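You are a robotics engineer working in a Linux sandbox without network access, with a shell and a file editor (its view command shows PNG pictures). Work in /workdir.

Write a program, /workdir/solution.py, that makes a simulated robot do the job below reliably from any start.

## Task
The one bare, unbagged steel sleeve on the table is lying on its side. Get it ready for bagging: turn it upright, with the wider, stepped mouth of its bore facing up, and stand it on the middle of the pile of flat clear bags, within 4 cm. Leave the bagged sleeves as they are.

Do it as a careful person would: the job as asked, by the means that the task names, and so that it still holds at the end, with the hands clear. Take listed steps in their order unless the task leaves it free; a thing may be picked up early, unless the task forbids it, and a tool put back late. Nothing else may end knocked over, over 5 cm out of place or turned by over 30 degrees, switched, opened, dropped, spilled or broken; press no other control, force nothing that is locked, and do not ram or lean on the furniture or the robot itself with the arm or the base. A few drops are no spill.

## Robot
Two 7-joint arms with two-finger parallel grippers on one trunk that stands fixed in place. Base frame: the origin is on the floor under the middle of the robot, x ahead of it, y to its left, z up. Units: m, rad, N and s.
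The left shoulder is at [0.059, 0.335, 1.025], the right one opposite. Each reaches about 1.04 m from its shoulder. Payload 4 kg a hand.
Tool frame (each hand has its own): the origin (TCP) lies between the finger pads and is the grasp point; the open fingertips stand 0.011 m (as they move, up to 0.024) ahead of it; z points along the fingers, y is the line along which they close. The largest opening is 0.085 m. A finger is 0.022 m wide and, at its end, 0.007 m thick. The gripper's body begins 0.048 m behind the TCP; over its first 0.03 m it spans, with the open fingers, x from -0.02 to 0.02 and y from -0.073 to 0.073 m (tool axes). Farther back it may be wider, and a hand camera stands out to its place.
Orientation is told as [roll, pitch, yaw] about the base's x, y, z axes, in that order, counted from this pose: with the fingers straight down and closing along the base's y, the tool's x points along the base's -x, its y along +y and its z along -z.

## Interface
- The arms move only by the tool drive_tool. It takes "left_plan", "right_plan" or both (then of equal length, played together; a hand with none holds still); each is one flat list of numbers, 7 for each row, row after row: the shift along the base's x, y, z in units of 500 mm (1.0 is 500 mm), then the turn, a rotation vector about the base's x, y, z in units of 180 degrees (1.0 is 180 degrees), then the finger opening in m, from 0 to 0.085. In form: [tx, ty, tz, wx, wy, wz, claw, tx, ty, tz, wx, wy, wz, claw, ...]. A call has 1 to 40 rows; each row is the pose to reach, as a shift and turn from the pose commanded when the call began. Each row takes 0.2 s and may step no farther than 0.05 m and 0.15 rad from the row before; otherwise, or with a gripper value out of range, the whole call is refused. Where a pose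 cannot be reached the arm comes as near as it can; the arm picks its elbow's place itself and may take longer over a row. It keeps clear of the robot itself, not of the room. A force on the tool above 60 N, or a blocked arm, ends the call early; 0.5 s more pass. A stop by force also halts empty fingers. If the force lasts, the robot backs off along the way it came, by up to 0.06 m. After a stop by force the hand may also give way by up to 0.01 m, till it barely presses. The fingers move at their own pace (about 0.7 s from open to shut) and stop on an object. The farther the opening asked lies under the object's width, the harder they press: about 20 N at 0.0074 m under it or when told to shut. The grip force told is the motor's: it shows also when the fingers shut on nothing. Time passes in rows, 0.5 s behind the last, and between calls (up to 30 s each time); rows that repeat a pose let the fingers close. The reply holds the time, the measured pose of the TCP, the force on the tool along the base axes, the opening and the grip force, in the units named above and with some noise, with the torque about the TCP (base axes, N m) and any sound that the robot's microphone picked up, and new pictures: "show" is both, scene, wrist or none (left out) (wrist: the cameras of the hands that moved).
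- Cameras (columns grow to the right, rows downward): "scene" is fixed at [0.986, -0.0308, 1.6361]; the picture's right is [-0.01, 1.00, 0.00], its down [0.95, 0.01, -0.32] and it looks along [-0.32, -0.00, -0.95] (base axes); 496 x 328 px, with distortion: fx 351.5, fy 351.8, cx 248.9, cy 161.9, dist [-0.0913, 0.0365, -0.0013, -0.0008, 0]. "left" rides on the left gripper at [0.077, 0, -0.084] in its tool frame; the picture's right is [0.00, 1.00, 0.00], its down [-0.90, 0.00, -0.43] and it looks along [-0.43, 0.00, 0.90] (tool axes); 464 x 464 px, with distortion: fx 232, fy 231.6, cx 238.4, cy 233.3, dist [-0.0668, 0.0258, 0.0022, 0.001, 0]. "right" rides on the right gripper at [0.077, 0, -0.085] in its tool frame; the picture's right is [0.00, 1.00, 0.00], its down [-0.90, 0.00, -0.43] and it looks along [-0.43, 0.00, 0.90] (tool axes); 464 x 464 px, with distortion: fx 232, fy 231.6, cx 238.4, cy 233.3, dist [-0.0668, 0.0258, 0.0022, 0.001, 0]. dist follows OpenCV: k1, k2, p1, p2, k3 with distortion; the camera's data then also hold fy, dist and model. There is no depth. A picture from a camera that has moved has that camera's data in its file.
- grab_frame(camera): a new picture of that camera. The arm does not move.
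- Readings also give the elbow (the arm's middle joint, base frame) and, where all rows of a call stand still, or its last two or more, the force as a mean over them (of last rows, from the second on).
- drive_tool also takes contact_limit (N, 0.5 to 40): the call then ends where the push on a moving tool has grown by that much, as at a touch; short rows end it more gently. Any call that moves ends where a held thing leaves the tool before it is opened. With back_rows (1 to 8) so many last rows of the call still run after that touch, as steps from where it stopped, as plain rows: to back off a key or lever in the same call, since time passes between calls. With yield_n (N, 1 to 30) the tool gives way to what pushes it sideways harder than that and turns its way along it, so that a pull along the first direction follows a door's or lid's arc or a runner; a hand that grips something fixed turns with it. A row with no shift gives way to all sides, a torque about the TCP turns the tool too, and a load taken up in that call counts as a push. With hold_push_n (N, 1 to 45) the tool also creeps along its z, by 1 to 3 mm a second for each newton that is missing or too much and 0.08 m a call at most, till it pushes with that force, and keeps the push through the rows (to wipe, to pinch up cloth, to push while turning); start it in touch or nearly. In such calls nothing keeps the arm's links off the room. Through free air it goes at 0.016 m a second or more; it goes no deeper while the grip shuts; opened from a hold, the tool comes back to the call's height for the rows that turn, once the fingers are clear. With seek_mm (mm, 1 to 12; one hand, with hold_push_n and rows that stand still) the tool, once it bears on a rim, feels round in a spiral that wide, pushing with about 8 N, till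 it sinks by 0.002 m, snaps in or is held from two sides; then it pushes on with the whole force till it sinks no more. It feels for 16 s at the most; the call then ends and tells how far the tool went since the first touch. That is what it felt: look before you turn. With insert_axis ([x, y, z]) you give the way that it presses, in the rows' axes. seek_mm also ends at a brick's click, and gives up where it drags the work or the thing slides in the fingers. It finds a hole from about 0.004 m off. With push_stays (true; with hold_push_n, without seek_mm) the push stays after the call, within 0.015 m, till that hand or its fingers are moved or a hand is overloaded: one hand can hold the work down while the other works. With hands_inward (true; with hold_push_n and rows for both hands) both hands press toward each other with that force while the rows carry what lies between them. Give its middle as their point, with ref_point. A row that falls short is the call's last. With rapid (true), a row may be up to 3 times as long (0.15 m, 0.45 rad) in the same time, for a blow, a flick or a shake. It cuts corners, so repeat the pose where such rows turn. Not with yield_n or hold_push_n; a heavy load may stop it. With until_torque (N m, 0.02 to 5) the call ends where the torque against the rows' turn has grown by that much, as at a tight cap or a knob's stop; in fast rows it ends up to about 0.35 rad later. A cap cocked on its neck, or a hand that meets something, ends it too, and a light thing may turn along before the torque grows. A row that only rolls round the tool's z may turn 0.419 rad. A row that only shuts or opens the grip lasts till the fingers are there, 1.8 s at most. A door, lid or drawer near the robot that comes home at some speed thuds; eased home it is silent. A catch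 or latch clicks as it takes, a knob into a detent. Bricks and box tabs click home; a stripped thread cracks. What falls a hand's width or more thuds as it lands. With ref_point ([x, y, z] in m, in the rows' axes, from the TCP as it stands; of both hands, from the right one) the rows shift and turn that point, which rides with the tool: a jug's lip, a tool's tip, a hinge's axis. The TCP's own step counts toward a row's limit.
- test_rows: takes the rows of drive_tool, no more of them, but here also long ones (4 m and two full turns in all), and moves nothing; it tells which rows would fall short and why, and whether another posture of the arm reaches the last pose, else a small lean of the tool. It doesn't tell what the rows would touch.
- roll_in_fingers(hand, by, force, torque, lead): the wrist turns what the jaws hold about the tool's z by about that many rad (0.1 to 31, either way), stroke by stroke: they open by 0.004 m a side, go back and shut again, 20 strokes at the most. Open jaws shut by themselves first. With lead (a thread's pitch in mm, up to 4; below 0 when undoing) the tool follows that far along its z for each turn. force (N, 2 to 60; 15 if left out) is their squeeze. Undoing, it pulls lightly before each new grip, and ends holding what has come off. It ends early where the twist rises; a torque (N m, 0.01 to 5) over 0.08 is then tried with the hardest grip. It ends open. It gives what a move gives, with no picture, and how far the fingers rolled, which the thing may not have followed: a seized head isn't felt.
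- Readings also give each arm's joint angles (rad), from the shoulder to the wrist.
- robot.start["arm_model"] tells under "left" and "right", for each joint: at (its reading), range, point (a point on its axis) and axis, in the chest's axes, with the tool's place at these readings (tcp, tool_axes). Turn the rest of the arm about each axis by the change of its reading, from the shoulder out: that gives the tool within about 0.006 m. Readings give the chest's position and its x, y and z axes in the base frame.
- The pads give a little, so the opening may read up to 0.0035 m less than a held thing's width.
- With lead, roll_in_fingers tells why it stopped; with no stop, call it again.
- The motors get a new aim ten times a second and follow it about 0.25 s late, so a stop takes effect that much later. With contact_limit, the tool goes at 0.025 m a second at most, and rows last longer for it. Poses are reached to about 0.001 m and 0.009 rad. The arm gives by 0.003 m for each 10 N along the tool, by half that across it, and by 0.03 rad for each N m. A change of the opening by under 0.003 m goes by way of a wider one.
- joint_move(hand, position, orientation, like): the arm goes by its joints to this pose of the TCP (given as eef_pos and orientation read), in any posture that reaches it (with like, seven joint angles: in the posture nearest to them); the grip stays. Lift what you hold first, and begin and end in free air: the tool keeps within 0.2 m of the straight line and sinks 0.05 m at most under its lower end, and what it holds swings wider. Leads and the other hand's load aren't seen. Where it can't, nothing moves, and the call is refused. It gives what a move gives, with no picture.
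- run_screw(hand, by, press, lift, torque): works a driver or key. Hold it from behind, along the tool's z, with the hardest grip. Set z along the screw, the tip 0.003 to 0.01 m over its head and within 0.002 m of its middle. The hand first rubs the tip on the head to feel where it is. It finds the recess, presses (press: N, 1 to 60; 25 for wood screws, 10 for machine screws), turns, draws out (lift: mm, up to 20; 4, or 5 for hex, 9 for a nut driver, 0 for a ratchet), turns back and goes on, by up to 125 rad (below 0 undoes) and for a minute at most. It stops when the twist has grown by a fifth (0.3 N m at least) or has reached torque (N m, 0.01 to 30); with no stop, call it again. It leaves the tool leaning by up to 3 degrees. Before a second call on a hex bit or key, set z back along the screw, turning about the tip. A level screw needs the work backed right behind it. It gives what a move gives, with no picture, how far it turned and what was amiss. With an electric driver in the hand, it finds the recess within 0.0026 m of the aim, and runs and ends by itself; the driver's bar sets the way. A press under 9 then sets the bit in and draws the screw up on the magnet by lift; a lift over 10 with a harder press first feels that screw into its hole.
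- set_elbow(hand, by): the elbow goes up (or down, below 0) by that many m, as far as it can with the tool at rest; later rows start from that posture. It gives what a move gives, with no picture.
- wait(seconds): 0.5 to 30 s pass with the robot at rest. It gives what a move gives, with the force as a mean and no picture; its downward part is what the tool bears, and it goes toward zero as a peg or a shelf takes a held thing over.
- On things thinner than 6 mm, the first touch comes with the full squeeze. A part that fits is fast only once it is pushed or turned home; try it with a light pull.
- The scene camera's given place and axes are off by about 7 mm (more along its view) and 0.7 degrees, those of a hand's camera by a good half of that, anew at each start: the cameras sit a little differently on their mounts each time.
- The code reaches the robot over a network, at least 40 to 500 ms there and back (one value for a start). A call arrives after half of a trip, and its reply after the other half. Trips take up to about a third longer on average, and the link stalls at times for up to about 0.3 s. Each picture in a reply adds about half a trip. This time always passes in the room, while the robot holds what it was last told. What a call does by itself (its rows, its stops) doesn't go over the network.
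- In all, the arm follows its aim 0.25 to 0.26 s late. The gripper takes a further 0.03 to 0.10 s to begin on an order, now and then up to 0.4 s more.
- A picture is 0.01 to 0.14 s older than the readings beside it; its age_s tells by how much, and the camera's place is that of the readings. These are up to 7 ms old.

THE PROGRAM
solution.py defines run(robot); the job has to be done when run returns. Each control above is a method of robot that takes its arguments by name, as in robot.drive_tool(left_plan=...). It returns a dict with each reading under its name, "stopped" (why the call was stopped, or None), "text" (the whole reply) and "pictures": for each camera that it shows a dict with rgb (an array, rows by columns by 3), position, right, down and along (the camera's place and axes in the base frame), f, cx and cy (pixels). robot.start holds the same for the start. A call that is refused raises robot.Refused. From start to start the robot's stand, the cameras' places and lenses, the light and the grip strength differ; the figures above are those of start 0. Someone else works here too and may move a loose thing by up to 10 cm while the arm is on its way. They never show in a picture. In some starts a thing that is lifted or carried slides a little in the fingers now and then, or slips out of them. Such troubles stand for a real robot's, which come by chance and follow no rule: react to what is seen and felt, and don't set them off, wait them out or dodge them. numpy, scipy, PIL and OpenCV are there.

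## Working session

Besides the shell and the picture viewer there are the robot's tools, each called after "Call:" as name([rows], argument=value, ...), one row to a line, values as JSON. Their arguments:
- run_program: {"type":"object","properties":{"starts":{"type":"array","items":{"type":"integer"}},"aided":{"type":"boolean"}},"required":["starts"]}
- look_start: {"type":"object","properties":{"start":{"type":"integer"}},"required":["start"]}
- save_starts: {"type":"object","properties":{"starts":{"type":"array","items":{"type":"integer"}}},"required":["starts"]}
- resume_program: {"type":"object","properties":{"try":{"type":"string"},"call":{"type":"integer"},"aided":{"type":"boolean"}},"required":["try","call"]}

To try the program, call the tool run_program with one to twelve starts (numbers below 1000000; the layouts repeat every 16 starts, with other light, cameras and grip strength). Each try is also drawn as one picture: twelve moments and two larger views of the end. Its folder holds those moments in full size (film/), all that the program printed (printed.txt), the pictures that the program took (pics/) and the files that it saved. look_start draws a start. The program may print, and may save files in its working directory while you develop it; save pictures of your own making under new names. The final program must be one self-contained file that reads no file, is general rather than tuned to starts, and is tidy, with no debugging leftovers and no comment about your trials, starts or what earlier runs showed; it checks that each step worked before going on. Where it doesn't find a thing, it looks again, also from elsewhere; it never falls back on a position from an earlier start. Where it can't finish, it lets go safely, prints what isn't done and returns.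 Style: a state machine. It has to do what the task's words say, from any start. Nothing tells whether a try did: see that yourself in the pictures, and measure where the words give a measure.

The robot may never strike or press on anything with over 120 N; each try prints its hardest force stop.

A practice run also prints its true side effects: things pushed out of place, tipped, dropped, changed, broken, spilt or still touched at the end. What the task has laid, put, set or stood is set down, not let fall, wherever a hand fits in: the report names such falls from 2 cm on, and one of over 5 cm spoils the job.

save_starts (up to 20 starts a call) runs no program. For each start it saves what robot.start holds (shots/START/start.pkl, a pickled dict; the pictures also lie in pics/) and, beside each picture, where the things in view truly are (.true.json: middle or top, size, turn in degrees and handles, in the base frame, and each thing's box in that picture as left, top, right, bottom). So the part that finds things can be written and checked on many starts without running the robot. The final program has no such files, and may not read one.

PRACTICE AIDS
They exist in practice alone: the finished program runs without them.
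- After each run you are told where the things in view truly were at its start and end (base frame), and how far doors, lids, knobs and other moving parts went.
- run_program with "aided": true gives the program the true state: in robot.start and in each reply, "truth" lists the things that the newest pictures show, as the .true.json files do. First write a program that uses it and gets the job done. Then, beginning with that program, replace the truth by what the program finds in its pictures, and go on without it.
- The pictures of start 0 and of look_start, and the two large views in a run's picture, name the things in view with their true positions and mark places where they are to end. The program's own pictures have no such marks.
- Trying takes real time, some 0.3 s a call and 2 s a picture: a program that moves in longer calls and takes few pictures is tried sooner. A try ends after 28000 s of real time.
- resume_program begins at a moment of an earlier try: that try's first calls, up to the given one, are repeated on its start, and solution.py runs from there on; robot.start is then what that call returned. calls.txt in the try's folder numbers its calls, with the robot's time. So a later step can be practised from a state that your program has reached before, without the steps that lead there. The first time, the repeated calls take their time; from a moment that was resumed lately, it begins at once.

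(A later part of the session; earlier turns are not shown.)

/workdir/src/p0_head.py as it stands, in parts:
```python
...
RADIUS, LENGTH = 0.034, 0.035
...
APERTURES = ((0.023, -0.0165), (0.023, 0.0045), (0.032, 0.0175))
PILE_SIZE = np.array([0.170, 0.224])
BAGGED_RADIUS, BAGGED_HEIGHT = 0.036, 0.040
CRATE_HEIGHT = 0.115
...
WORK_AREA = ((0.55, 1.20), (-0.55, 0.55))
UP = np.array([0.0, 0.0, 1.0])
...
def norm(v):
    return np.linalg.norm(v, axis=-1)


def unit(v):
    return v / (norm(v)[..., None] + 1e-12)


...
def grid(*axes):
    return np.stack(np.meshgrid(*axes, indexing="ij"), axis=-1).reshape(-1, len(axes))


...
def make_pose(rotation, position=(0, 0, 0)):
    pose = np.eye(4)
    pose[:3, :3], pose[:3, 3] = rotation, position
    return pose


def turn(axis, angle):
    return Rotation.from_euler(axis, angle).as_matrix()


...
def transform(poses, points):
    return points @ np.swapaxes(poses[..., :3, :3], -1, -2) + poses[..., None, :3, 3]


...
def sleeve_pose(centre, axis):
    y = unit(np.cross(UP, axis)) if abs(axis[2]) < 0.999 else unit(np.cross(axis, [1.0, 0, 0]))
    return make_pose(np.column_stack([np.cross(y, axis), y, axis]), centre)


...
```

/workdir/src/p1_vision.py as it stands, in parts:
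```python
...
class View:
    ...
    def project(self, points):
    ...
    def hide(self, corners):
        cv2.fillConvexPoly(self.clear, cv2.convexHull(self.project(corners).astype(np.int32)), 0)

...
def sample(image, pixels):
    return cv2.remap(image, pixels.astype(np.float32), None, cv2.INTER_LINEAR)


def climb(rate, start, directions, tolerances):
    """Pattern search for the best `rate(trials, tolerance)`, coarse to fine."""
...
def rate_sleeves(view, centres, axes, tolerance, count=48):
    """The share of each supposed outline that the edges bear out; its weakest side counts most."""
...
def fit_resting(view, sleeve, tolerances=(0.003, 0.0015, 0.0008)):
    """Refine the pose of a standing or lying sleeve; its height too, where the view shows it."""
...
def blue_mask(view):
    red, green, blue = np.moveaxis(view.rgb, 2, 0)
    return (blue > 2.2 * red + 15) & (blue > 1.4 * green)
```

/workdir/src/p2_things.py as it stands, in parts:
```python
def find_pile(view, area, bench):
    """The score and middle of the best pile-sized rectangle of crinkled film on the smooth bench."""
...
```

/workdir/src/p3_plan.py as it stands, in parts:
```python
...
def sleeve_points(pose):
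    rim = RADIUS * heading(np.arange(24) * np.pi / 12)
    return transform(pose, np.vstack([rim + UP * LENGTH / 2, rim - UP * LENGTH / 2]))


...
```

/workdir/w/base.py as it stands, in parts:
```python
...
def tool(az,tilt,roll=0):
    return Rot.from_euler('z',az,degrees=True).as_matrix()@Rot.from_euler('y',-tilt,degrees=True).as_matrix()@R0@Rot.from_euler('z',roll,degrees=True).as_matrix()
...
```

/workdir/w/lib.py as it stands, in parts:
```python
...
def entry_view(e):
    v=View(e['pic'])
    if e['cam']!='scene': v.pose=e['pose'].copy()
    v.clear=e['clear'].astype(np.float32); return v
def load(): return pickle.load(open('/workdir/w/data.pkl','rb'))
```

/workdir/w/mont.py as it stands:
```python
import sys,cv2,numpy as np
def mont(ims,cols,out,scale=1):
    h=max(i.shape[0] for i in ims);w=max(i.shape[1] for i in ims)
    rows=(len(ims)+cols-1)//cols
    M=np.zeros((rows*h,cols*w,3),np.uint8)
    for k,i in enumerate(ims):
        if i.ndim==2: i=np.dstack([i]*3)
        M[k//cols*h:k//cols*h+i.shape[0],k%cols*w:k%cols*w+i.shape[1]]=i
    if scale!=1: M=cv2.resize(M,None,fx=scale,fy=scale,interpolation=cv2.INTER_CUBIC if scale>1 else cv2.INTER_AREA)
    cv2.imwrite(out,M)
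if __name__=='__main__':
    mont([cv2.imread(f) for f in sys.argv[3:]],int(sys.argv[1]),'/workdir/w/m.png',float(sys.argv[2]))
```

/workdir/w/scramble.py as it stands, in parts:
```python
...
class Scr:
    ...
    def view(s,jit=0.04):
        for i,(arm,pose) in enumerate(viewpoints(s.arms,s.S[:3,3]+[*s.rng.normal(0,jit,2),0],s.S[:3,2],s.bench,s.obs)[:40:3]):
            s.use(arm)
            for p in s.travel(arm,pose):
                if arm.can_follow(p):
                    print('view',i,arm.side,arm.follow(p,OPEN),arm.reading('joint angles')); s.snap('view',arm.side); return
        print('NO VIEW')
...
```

View /workdir/w/m.png

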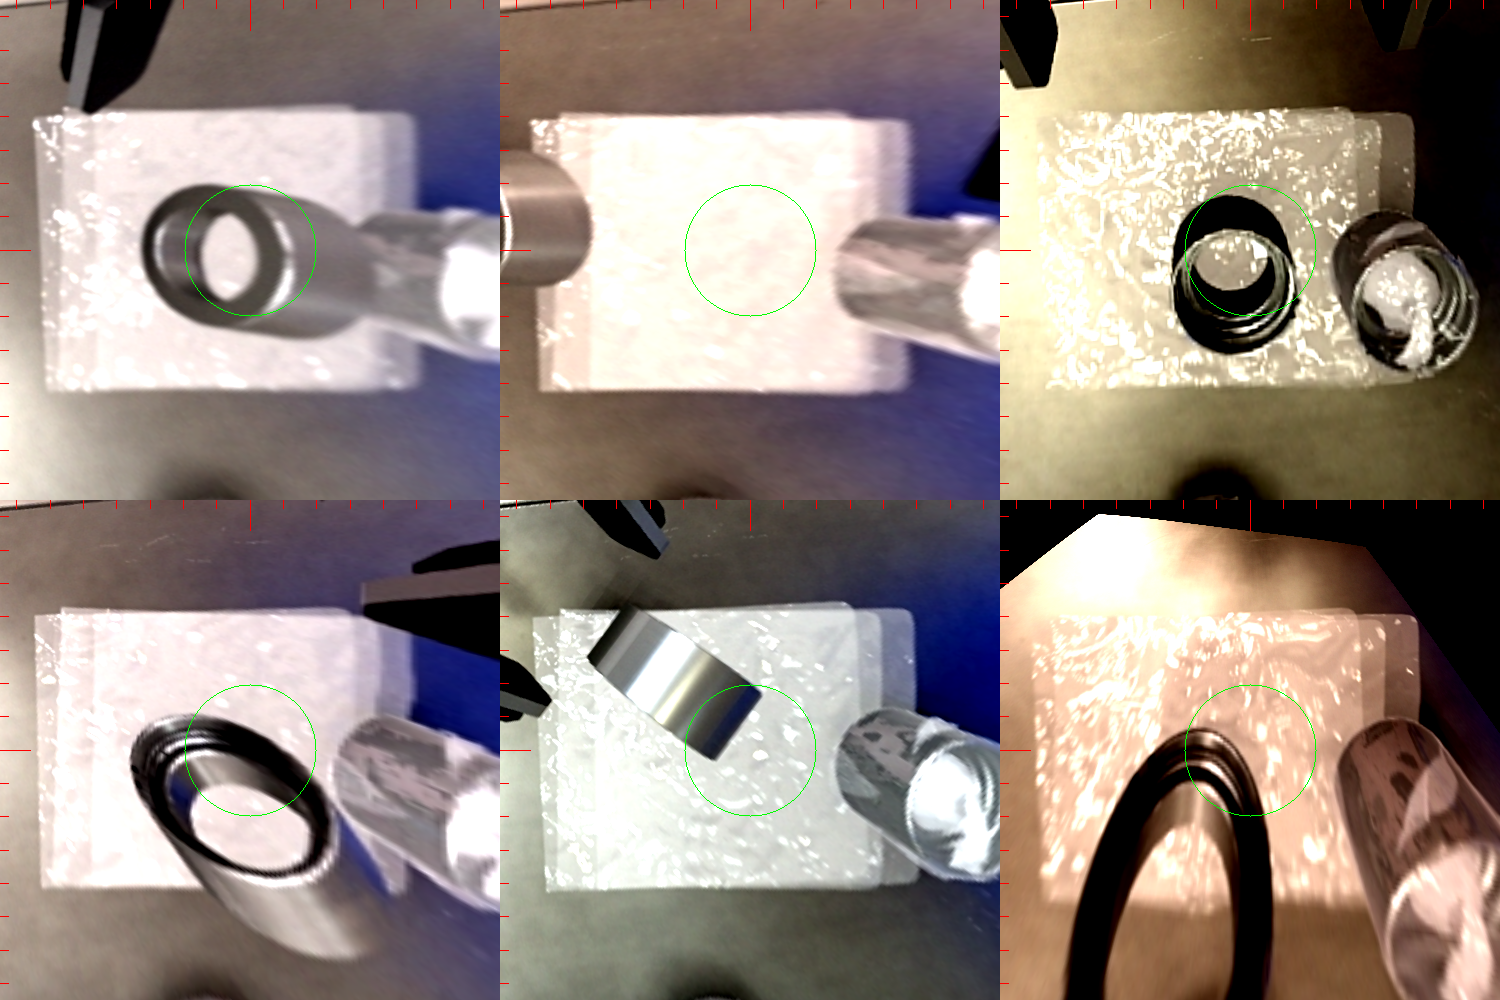

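```bash
cd /workdir/w && export OMP_NUM_THREADS=1 && cat > pe2.py <<'EOF'
import lib
from lib import *
from multiprocessing import Pool
cv2.setNumThreads(1)
D=[e for e in load() if e['tag'] in('start','scene','view','pre','back')]
def work(a):
    i,size=a; lib.PILE_SIZE[:]=size
    e=D[i];v=entry_view(e);c=e['pile'];sc=e['cam']=='scene'
    if not sc: v.hide(sleeve_points(e['S'])); v.hide(sleeve_points(sleeve_pose(c+[0.019,0.08,0.019],UP)))
    else:
        b=fit_resting(v,sleeve_pose(c+[0.019,0.08,0.019],UP),(0.006,0.003,0.0015))[1]; v.hide(sleeve_points(b))
    s,p=find_pile(v,[(x-0.13,x+0.13) for x in c[:2]],0.767)
    return [s,*(p-c[:2] if p is not None else np.ones(2))]
for size in((0.168,0.224),(0.168,0.23),(0.168,0.235)):
    R=np.array(Pool(2).map(work,[(i,size) for i in range(len(D))]))
    for tags in(('start','scene'),('view',),('pre','back')):
        r=R[[e['tag'] in tags for e in D]]; g=r[r[:,0]>0.42]
        print(size,tags,len(g),len(r),'x',np.percentile(g[:,1],[0,50,100]),'y',np.percentile(g[:,2],[0,10,50,90,100]),'score',np.percentile(r[:,0],[0,10,50]))
EOF
python3 pe2.py
```

```text
(0.168, 0.224) ('start', 'scene') 72 72 x [-0.019 -0.002  0.018] y [-0.031 -0.024 -0.018 -0.005  0.002] score [0.468 0.499 0.565]
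(0.168, 0.224) ('view',) 41 67 x [-0.009 -0.001  0.005] y [-0.019 -0.016 -0.012 -0.008 -0.006] score [0.112 0.312 0.466]
(0.168, 0.224) ('pre', 'back') 38 110 x [-0.011 -0.     0.003] y [-0.024 -0.02  -0.013 -0.009 -0.006] score [0.102 0.254 0.382]
(0.168, 0.23) ('start', 'scene') 72 72 x [-0.019 -0.002  0.017] y [-0.026 -0.022 -0.015 -0.004  0.007] score [0.54  0.573 0.663]
(0.168, 0.23) ('view',) 47 67 x [-0.009 -0.002  0.005] y [-0.017 -0.014 -0.011 -0.008 -0.006] score [0.137 0.316 0.504]
(0.168, 0.23) ('pre', 'back') 50 110 x [-0.012  0.     0.006] y [-0.014 -0.014 -0.011 -0.009 -0.006] score [0.115 0.249 0.399]
(0.168, 0.235) ('start', 'scene') 72 72 x [-0.02  -0.002  0.018] y [-0.026 -0.022 -0.016 -0.005  0.006] score [0.535 0.574 0.662]
(0.168, 0.235) ('view',) 47 67 x [-0.008 -0.     0.005] y [-0.017 -0.013 -0.01  -0.007 -0.006] score [0.138 0.319 0.503]
(0.168, 0.235) ('pre', 'back') 49 110 x [-0.013 -0.     0.005] y [-0.015 -0.014 -0.012 -0.009 -0.007] score [0.117 0.249 0.397]
```

```bash
cd /workdir && sed -i 's/PILE_SIZE = np.array(\[0.170, 0.224\])/PILE_SIZE = np.array([0.168, 0.233])/; /maximum_filter1d/d' src/p0_head.py && grep -h -B2 "NO PLAN" runs/006_*/out.txt | grep -v "^--" | grep -v "NO PLAN" | cut -c1-110 | paste - - | head -30; grep -h "^transfer" runs/006_*/out.txt | cut -c1-120 | head -45; python3 - <<'EOF'
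import pickle
d=pickle.load(open('/workdir/shots/0/start.pkl','rb'))
for h in('left','right'):
    m=d['arm_model'][h]; print(h,m['range'],m['at'])
print(d['arm_model']['left'])
EOF
```

```text
== target up [ 0.886 -0.098  0.782] [0. 0. 1.]	plans 0 1.7
== target down [ 0.848 -0.17   0.782] [-0. -0. -1.]	plans 0 1.6
== target down [ 0.794 -0.094  0.782] [-0. -0. -1.]	plans 0 2.1
== target up [ 0.844 -0.147  0.782] [0. 0. 1.]	plans 0 1.5
== target up [ 0.84  -0.131  0.782] [0. 0. 1.]	plans 0 1.4
== target up [ 0.775 -0.121  0.782] [0. 0. 1.]	plans 0 1.7
== target down [ 0.811 -0.137  0.782] [-0. -0. -1.]	plans 0 1.6
== target up [ 0.839 -0.115  0.782] [0. 0. 1.]	plans 0 1.4
== target lie [0.877 0.019 0.802] [ 0.66 -0.75  0.  ]	plans 0 1.3
== target down [ 0.841 -0.114  0.782] [-0. -0. -1.]	plans 0 1.7
== target up [ 0.773 -0.104  0.782] [0. 0. 1.]	plans 0 2.0
transfer 0 6.51 right [ 0.64  0.   -0.77] [-7. 50. 17.] [ 30.  50. -30.] -0.81
transfer 2 6.04 right [ 0.64  0.   -0.77] [ 26.  50. -26.] [ 30.  50. -30.] -0.07
transfer 4 6.0 left [0. 1. 0.] [ -60.   53. -120.] [-45.  53.  45.] 2.88
transfer 0 0.0 right [0.57 0.   0.82] [ 47.  55. 133.] [ 19.  55. 161.] 0.49
transfer 0 0.0 right [0.57 0.   0.82] [ 19.  55. 161.] [ -25.   55. -155.] 0.77
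transfer 2 6.09 right [ 0. -1.  0.] [ 77.  68. 103.] [ 30.  53. -30.] -2.32
transfer 0 0.0 left [0.71 0.   0.71] [ -61.   45. -119.] [  -7.   45. -173.] -0.94
transfer 0 0.33 right [0. 1. 0.] [82. 60. 98.] [-1. 53.  1.] -1.69
transfer 3 4.72 left [-0.42  0.   -0.91] [-83.  66. -80.] [-8. 25.  8.] 1.53
transfer 1 6.49 left [ 0.64  0.   -0.77] [-7. 50. 17.] [-30.  50.  30.] 0.24
transfer 0 0.0 right [ 0. -1.  0.] [ 61.  68. 119.] [ 36.  53. -36.] -2.71
transfer 0 2.45 left [0.42 0.   0.91] [ -54.   65. -126.] [-15.  25.  15.] 2.46
transfer 0 8.4 right [0.34 0.   0.94] [ 7. 20. -7.] [ 60.  70. 120.] 2.23
transfer 0 0.06 left [ 0. -1.  0.] [ -31.   53. -149.] [  7.  68. 173.] -0.66
transfer 3 6.51 left [ 0.64  0.   -0.77] [-7. 50. 17.] [-30.  50.  30.] 0.24
transfer 0 0.0 right [ 0. -1.  0.] [ 61.  68. 119.] [  4.  68. 176.] 1.0
transfer 0 0.0 right [ 0. -1.  0.] [  5.  68. 175.] [ 33.  45. 147.] -0.5
transfer 0 7.79 right [0. 1. 0.] [ 34.  53. -34.] [ 45.  60. 135.] 2.95
transfer 3 7.69 left [0.71 0.   0.71] [ -46.   45. -134.] [ -15.   45. -165.] -0.54
transfer 0 2.39 left [-0.82  0.    0.57] [-15.  35.  15.] [  0.  55. 180.] -3.4
transfer 0 0.09 right [ 0. -1.  0.] [ 77.  68. 103.] [ -12.   68. -168.] -4.74
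transfer 0 0.0 left [ 0. -1.  0.] [  -1.   68. -179.] [ -12.   68. -168.] 0.18
transfer 0 0.0 left [0. 1. 0.] [-13.  53.  13.] [ -23.   68. -157.] -2.97
transfer 0 0.46 left [ 0.71  0.   -0.71] [-13.  45.  13.] [-43.  45.  43.] 0.53
transfer 0 0.0 right [ 0. -1.  0.] [ 47.  53. 133.] [ 38.  60. 142.] 0.15
transfer 0 8.01 right [0. 1. 0.] [ 39.  53. -39.] [ 45.  60. 135.] 3.04
transfer 2 7.68 left [0.71 0.   0.71] [ -46.   45. -134.] [ -0.  45. 180.] -0.8
transfer 0 1.66 right [0.42 0.   0.91] [  -2.   65. -178.] [ 7. 25. -7.] -3.31
transfer 4 14.31 left [ 0.64  0.   -0.77] [-7. 50. 17.] [-30.  50.  30.] 0.24
transfer 1 7.79 right [ 0. -1.  0.] [ 60.  68. 120.] [ 45.  53. -45.] -2.88
transfer 2 3.04 left [0.42 0.   0.91] [ -43.   65. -129.] [-7. 25.  7.] 2.39
transfer 2 1.67 right [0.57 0.   0.82] [ 15.  35. -15.] [  -3.   55. -177.] 3.46
transfer 0 13.88 right [0.5  0.   0.87] [  -4.   60. -176.] [ 30.  60. 150.] -0.59
transfer 3 7.88 left [ 0. -1.  0.] [ -60.   53. -120.] [-30.  53.  30.] 2.62
transfer 0 2.58 right [-0.42  0.   -0.91] [ 60.  65. 120.] [ 7. 25. -7.] -2.23
transfer 2 6.09 right [ 0. -1.  0.] [ 77.  68. 103.] [ -15.   68. -165.] -4.68
transfer 10 0.81 right [-0.64  0.    0.77] [ 69.  50. -79.] [ 3. 50. -3.] 1.32
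transfer 0 0.0 right [0.42 0.   0.91] [  3.  65. 177.] [ 21.  65. 159.] -0.31
left [[-3.05433, 3.05433], [-2.19911, 2.19911], [-3.05433, 3.05433], [0.03491, 2.53073], [-3.05433, 3.05433], [-2.04204, 2.04204], [-3.05433, 3.05433]] [-0.19897, 0.60249, -0.83252, 1.52297, 0.46251, 1.22138, 2.43578]
right [[-3.05433, 3.05433], [-2.19911, 2.19911], [-3.05433, 3.05433], [0.03491, 2.53073], [-3.05433, 3.05433], [-2.04204, 2.04204], [-3.05433, 3.05433]] [-0.33283, 0.56985, -0.99135, 1.47794, 0.48066, 1.35298, 2.45184]
{'at': [-0.19897, 0.60249, -0.83252, 1.52297, 0.46251, 1.22138, 2.43578], 'range': [[-3.05433, 3.05433], [-2.19911, 2.19911], [-3.05433, 3.05433], [0.03491, 2.53073], [-3.05433, 3.05433], [-2.04204, 2.04204], [-3.05433, 3.05433]], 'point': [[0.06, 0.33, -0.1284], [0.0589, 0.3353, 0.0], [0.1745, 0.3651, 0.1733], [0.2885, 0.3837, 0.3493], [0.4346, 0.2517, 0.2808], [0.5103, 0.187, 0.2447], [0.5103, 0.1868, 0.0772]], 'axis': [[0.0, 0.0, -1.0], [-0.1977, 0.9803, 0.0], [0.5555, 0.112, 0.8239], [0.4643, 0.7802, -0.4192], [0.7155, -0.6094, -0.3415], [0.6484, 0.7613, 0.0002], [0.0007, -0.0004, -1.0]], 'slides': [False, False, False, False, False, False, False], 'tcp': [0.5104, 0.1868, -0.0649], 'tool_axes': [[-1.0, -0.0002, -0.0007], [-0.0002, 1.0, -0.0004], [0.0007, -0.0004, -1.0]]}
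```

```bash
cd /workdir && cp -r src w/src_old && cat >> src/p2_things.py <<'EOF'
def find_crates(view, bench):
    """The footprints of large blue things, taken to be as high as the crate."""
    cells = np.stack(np.meshgrid(*[np.arange(low - 0.1, high + 0.2, 0.005) for low, high in WORK_AREA],
                                 [bench + CRATE_HEIGHT]), axis=-1)[:, :, 0]
    blue = sample(blue_mask(view).astype(np.uint8), view.project(cells))
    count, labels = cv2.connectedComponents(cv2.dilate(blue, np.ones((5, 5))))
    return [cells[labels == k][:, :2] for k in range(1, count) if np.sum(labels == k) > 150]


def fit_held(view, tool, held):
    """The score and pose (tool frame) of a held sleeve that may have slid or pivoted between the pads."""
    def pivoted(angles):
        return Rotation.from_rotvec(angles[:, None] * [0, 1, 0]).as_matrix() @ held[:3, :3]

    def rate(trials, tolerance):
        axes = pivoted(trials[:, 3])[:, :, 2] @ tool[:3, :3].T
        return rate_sleeves(view, transform(tool, trials[:, :3]), axes, tolerance)

    last = np.append(held[:3, 3], 0)
    slides = np.linspace(-0.027, 0.027, 19)
    trials = last + grid(slides, [0], slides, np.linspace(-0.75, 0.75, 11))
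    starts = [last, *trials[np.argsort(rate(trials, 0.002))[-4:]]]
    directions = np.diag([1.5, 0.5, 1.5, 2 / RADIUS])
    best, score = max((climb(rate, start, directions, (0.0015, 0.0007)) for start in starts),
                      key=lambda fit: fit[1])
    return score, make_pose(pivoted(best[3:])[0], best[:3])


EOF
cd w && export OMP_NUM_THREADS=1 && cat > he.py <<'EOF'
from lib import *
D=[e for e in load() if e['tag']=='held']
rng=np.random.default_rng(0);ims=[]
for e in D:
    v=entry_view(e);g=e['grip'][0];t=time.process_time()
    s,P=fit_held(v,e['tool'],g);t=time.process_time()-t
    g2=make_pose(turn('y',rng.uniform(-.4,.4))@g[:3,:3],g[:3,3]+rng.uniform(-.018,.018,3)*[1,0,1]);s2,P2=fit_held(v,e['tool'],g2)
    cos=unit(v.eye-(e['tool']@g)[:3,3])@(e['tool']@g)[:3,2]
    ang=lambda A,B:np.degrees(np.cross(A[:3,2],B[:3,2])[1])
    print(e['name'],'cos %.2f'%cos,'%.2f'%s,((P-g)[:3,3]*1e3).round(1),'%.1f'%ang(g,P),'| %.1f %.1f'%(norm((P2-P)[:3,3])*1e3,ang(P,P2)))
print(t)
EOF
python3 he.py | sort -k3 -n | cut -c1-80
```

```text
r24_5 cos -1.00 0.54 [-0.7  0.1 -3.9] -1.8 | 0.5 0.1
r20_23 cos -0.97 0.70 [-0.5 -0.1 -1.9] 0.6 | 0.2 -0.4
r19_16 cos -0.48 0.50 [-1.4  0.   2.6] -0.9 | 0.4 0.3
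r22_20 cos -0.43 0.33 [ 0.4  0.3 -3.9] 3.4 | 16.7 18.7
r24_11 cos -0.41 0.30 [-0.4  0.2 -5.1] 0.9 | 19.4 17.8
r17_14 cos -0.40 0.42 [ 0.8  0.4 -0.4] 0.0 | 0.7 0.5
r23_9 cos -0.39 0.40 [-0.4  0.  -2.7] 1.8 | 12.4 11.7
r19_11 cos -0.38 0.29 [ 1.6  0.2 -2.4] 8.0 | 6.0 4.2
r23_19 cos -0.31 0.24 [-3.3  0.7  4.9] 6.2 | 9.7 -7.1
r17_20 cos -0.24 0.31 [-13.8  -0.2  13.8] -2.6 | 0.7 0.6
r23_14 cos -0.23 0.29 [-2.6 -3.7 -1.8] 6.6 | 17.0 -15.7
r16_15 cos -0.21 0.23 [-9.8  0.9  3.2] -5.3 | 4.2 -4.2
r16_20 cos -0.21 0.30 [ 1.4  0.4 -2.6] 0.0 | 0.3 0.0
r18_6 cos -0.07 0.25 [ 1.6  0.7 -4.7] 0.0 | 1.5 -3.0
r20_19 cos -0.05 0.28 [ 1.4 -0.4 -4.1] 0.8 | 0.3 0.2
r17_5 cos -0.03 0.44 [-0.4  0.9 -2.7] 0.0 | 0.3 -0.0
r19_6 cos -0.01 0.49 [ 0.   0.6 -0.4] 0.0 | 0.1 0.0
r21_11 cos -0.01 0.53 [-16.5  -0.5   9. ] 0.0 | 0.1 -0.0
r22_12 cos -0.01 0.57 [ 0.  -0.5 -1.2] 0.0 | 0.1 -0.0
r22_16 cos -0.01 0.28 [ 1.2 -0.4 -1.3] 0.8 | 0.3 0.1
0.38261844600000217
r18_11 cos 0.00 0.58 [ 1.8 -0.4 -2.6] -0.0 | 0.4 0.0
r18_2 cos -0.00 0.52 [ 1.2 -0.1 -3.2] 0.0 | 0.1 -0.0
r20_10 cos 0.00 0.56 [ 0.1  0.3 -0.1] 0.0 | 0.4 -0.0
r20_15 cos 0.00 0.54 [ 0.  -0.2  0.4] 0.0 | 0.1 0.0
r20_5 cos 0.00 0.47 [ 1.2  0.  -1.6] 0.0 | 0.3 0.0
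r23_5 cos 0.00 0.51 [-1.6  0.6 -3.2] 0.0 | 0.2 0.0
r24_1 cos -0.00 0.45 [-1.5  0.2 -2.4] 0.0 | 0.7 -0.0
r16_11 cos 0.01 0.52 [ 0.8 -0.4 -0.8] 0.0 | 0.6 0.0
r19_20 cos 0.01 0.50 [-0.4  0.   0.4] 0.0 | 0.6 0.0
r21_5 cos 0.01 0.51 [ 0.7  0.3 -0.3] 0.0 | 0.3 -0.0
r22_6 cos 0.01 0.46 [ 3.  -0.1 -4.6] -0.0 | 0.2 0.0
r23_23 cos 0.02 0.56 [ 2.4  0.4 -2.4] 0.0 | 0.2 -0.0
r17_10 cos 0.03 0.55 [ 1.2  0.4 -0.4] 0.0 | 0.3 -0.0
r23_27 cos 0.39 0.37 [-0.5  0.7 -2.7] 0.0 | 1.0 0.8
r18_16 cos 0.41 0.43 [ 1.7  0.6 -4.7] 0.0 | 0.2 -0.3
n11_4 cos 0.98 0.70 [14.2  0.1  8.7] -0.1 | 0.1 -0.1
n11_6 cos 0.98 0.77 [10.6 -0.1 12.4] -1.1 | 0.4 0.6
n0_4 cos 0.99 0.67 [0.4 0.2 0.8] -3.5 | 0.1 0.0
n0_6 cos 0.99 0.68 [-1.3  0.   1. ] 0.6 | 0.3 -1.4
n10_4 cos 0.99 0.66 [0.8 0.2 2.1] -1.8 | 0.2 0.2
n10_6 cos 0.99 0.71 [-0.1  0.2  1.7] 0.8 | 0.1 -0.2
n1_4 cos 0.99 0.69 [-2.3  0.   0.5] -0.5 | 0.1 -0.5
n1_6 cos 0.99 0.64 [-2.4  0.1  2. ] -3.7 | 1.6 4.5
n2_4 cos 0.99 0.62 [0.3 0.3 0.1] -2.7 | 0.2 -0.1
n2_6 cos 0.99 0.59 [-0.1  0.   0.5] -2.8 | 1.2 4.0
n3_4 cos 0.99 0.64 [-1.9 -0.1  2.4] -7.1 | 0.5 0.6
n3_6 cos 0.99 0.66 [-1.2  0.3  1.2] -4.5 | 20.1 -6.6
n4_4 cos 0.99 0.67 [0.3 0.5 0.4] -2.5 | 0.1 0.2
n4_6 cos 0.99 0.67 [-1.2  0.4  0.6] 0.6 | 0.7 0.0
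n5_4 cos 0.99 0.65 [-0.3  0.3  1. ] -3.1 | 0.3 -0.2
n5_6 cos 0.99 0.63 [-0.3  0.3  0.7] -3.7 | 0.3 -0.0
n6_4 cos 0.99 0.71 [1.2 0.1 1. ] -1.8 | 0.1 0.1
n6_6 cos 0.99 0.73 [0.3 0.  1.3] -0.8 | 0.1 0.0
n7_4 cos 0.99 0.68 [ 1.4 -0.   0.6] -0.2 | 0.2 -0.3
n7_6 cos 0.99 0.72 [-0.4  0.3  1.7] 0.7 | 0.6 -0.5
n8_4 cos 0.99 0.67 [ 0.1 -0.2  0.3] -3.5 | 0.1 -0.0
n8_6 cos 0.99 0.68 [-0.4  0.3 -0.2] -1.9 | 0.2 0.2
n9_4 cos 0.99 0.69 [-0.5  0.1  0.6] -0.9 | 0.3 0.5
n9_6 cos 0.99 0.72 [-1.5  0.4  1.3] -0.2 | 0.2 -0.0
r16_3 cos 1.00 0.72 [13.4 -0.6 14.3] -0.9 | 0.5 0.4
r16_7 cos 1.00 0.66 [-1.3 -0.1  1.7] -0.8 | 0.2 -0.1
r17_1 cos 1.00 0.68 [0.  0.3 0.8] 0.0 | 6.2 -10.9
r19_2 cos 1.00 0.78 [13.5  0.2  8.7] 0.0 | 0.2 -0.0
r20_1 cos 1.00 0.66 [-1.1 -0.1 -0.8] -1.7 | 5.4 -24.1
r22_1 cos 1.00 0.67 [-0.9  0.   1.6] 0.8 | 0.1 -0.8
r23_1 cos 1.00 0.70 [-0.8  0.   2. ] 0.0 | 0.3 0.0
```

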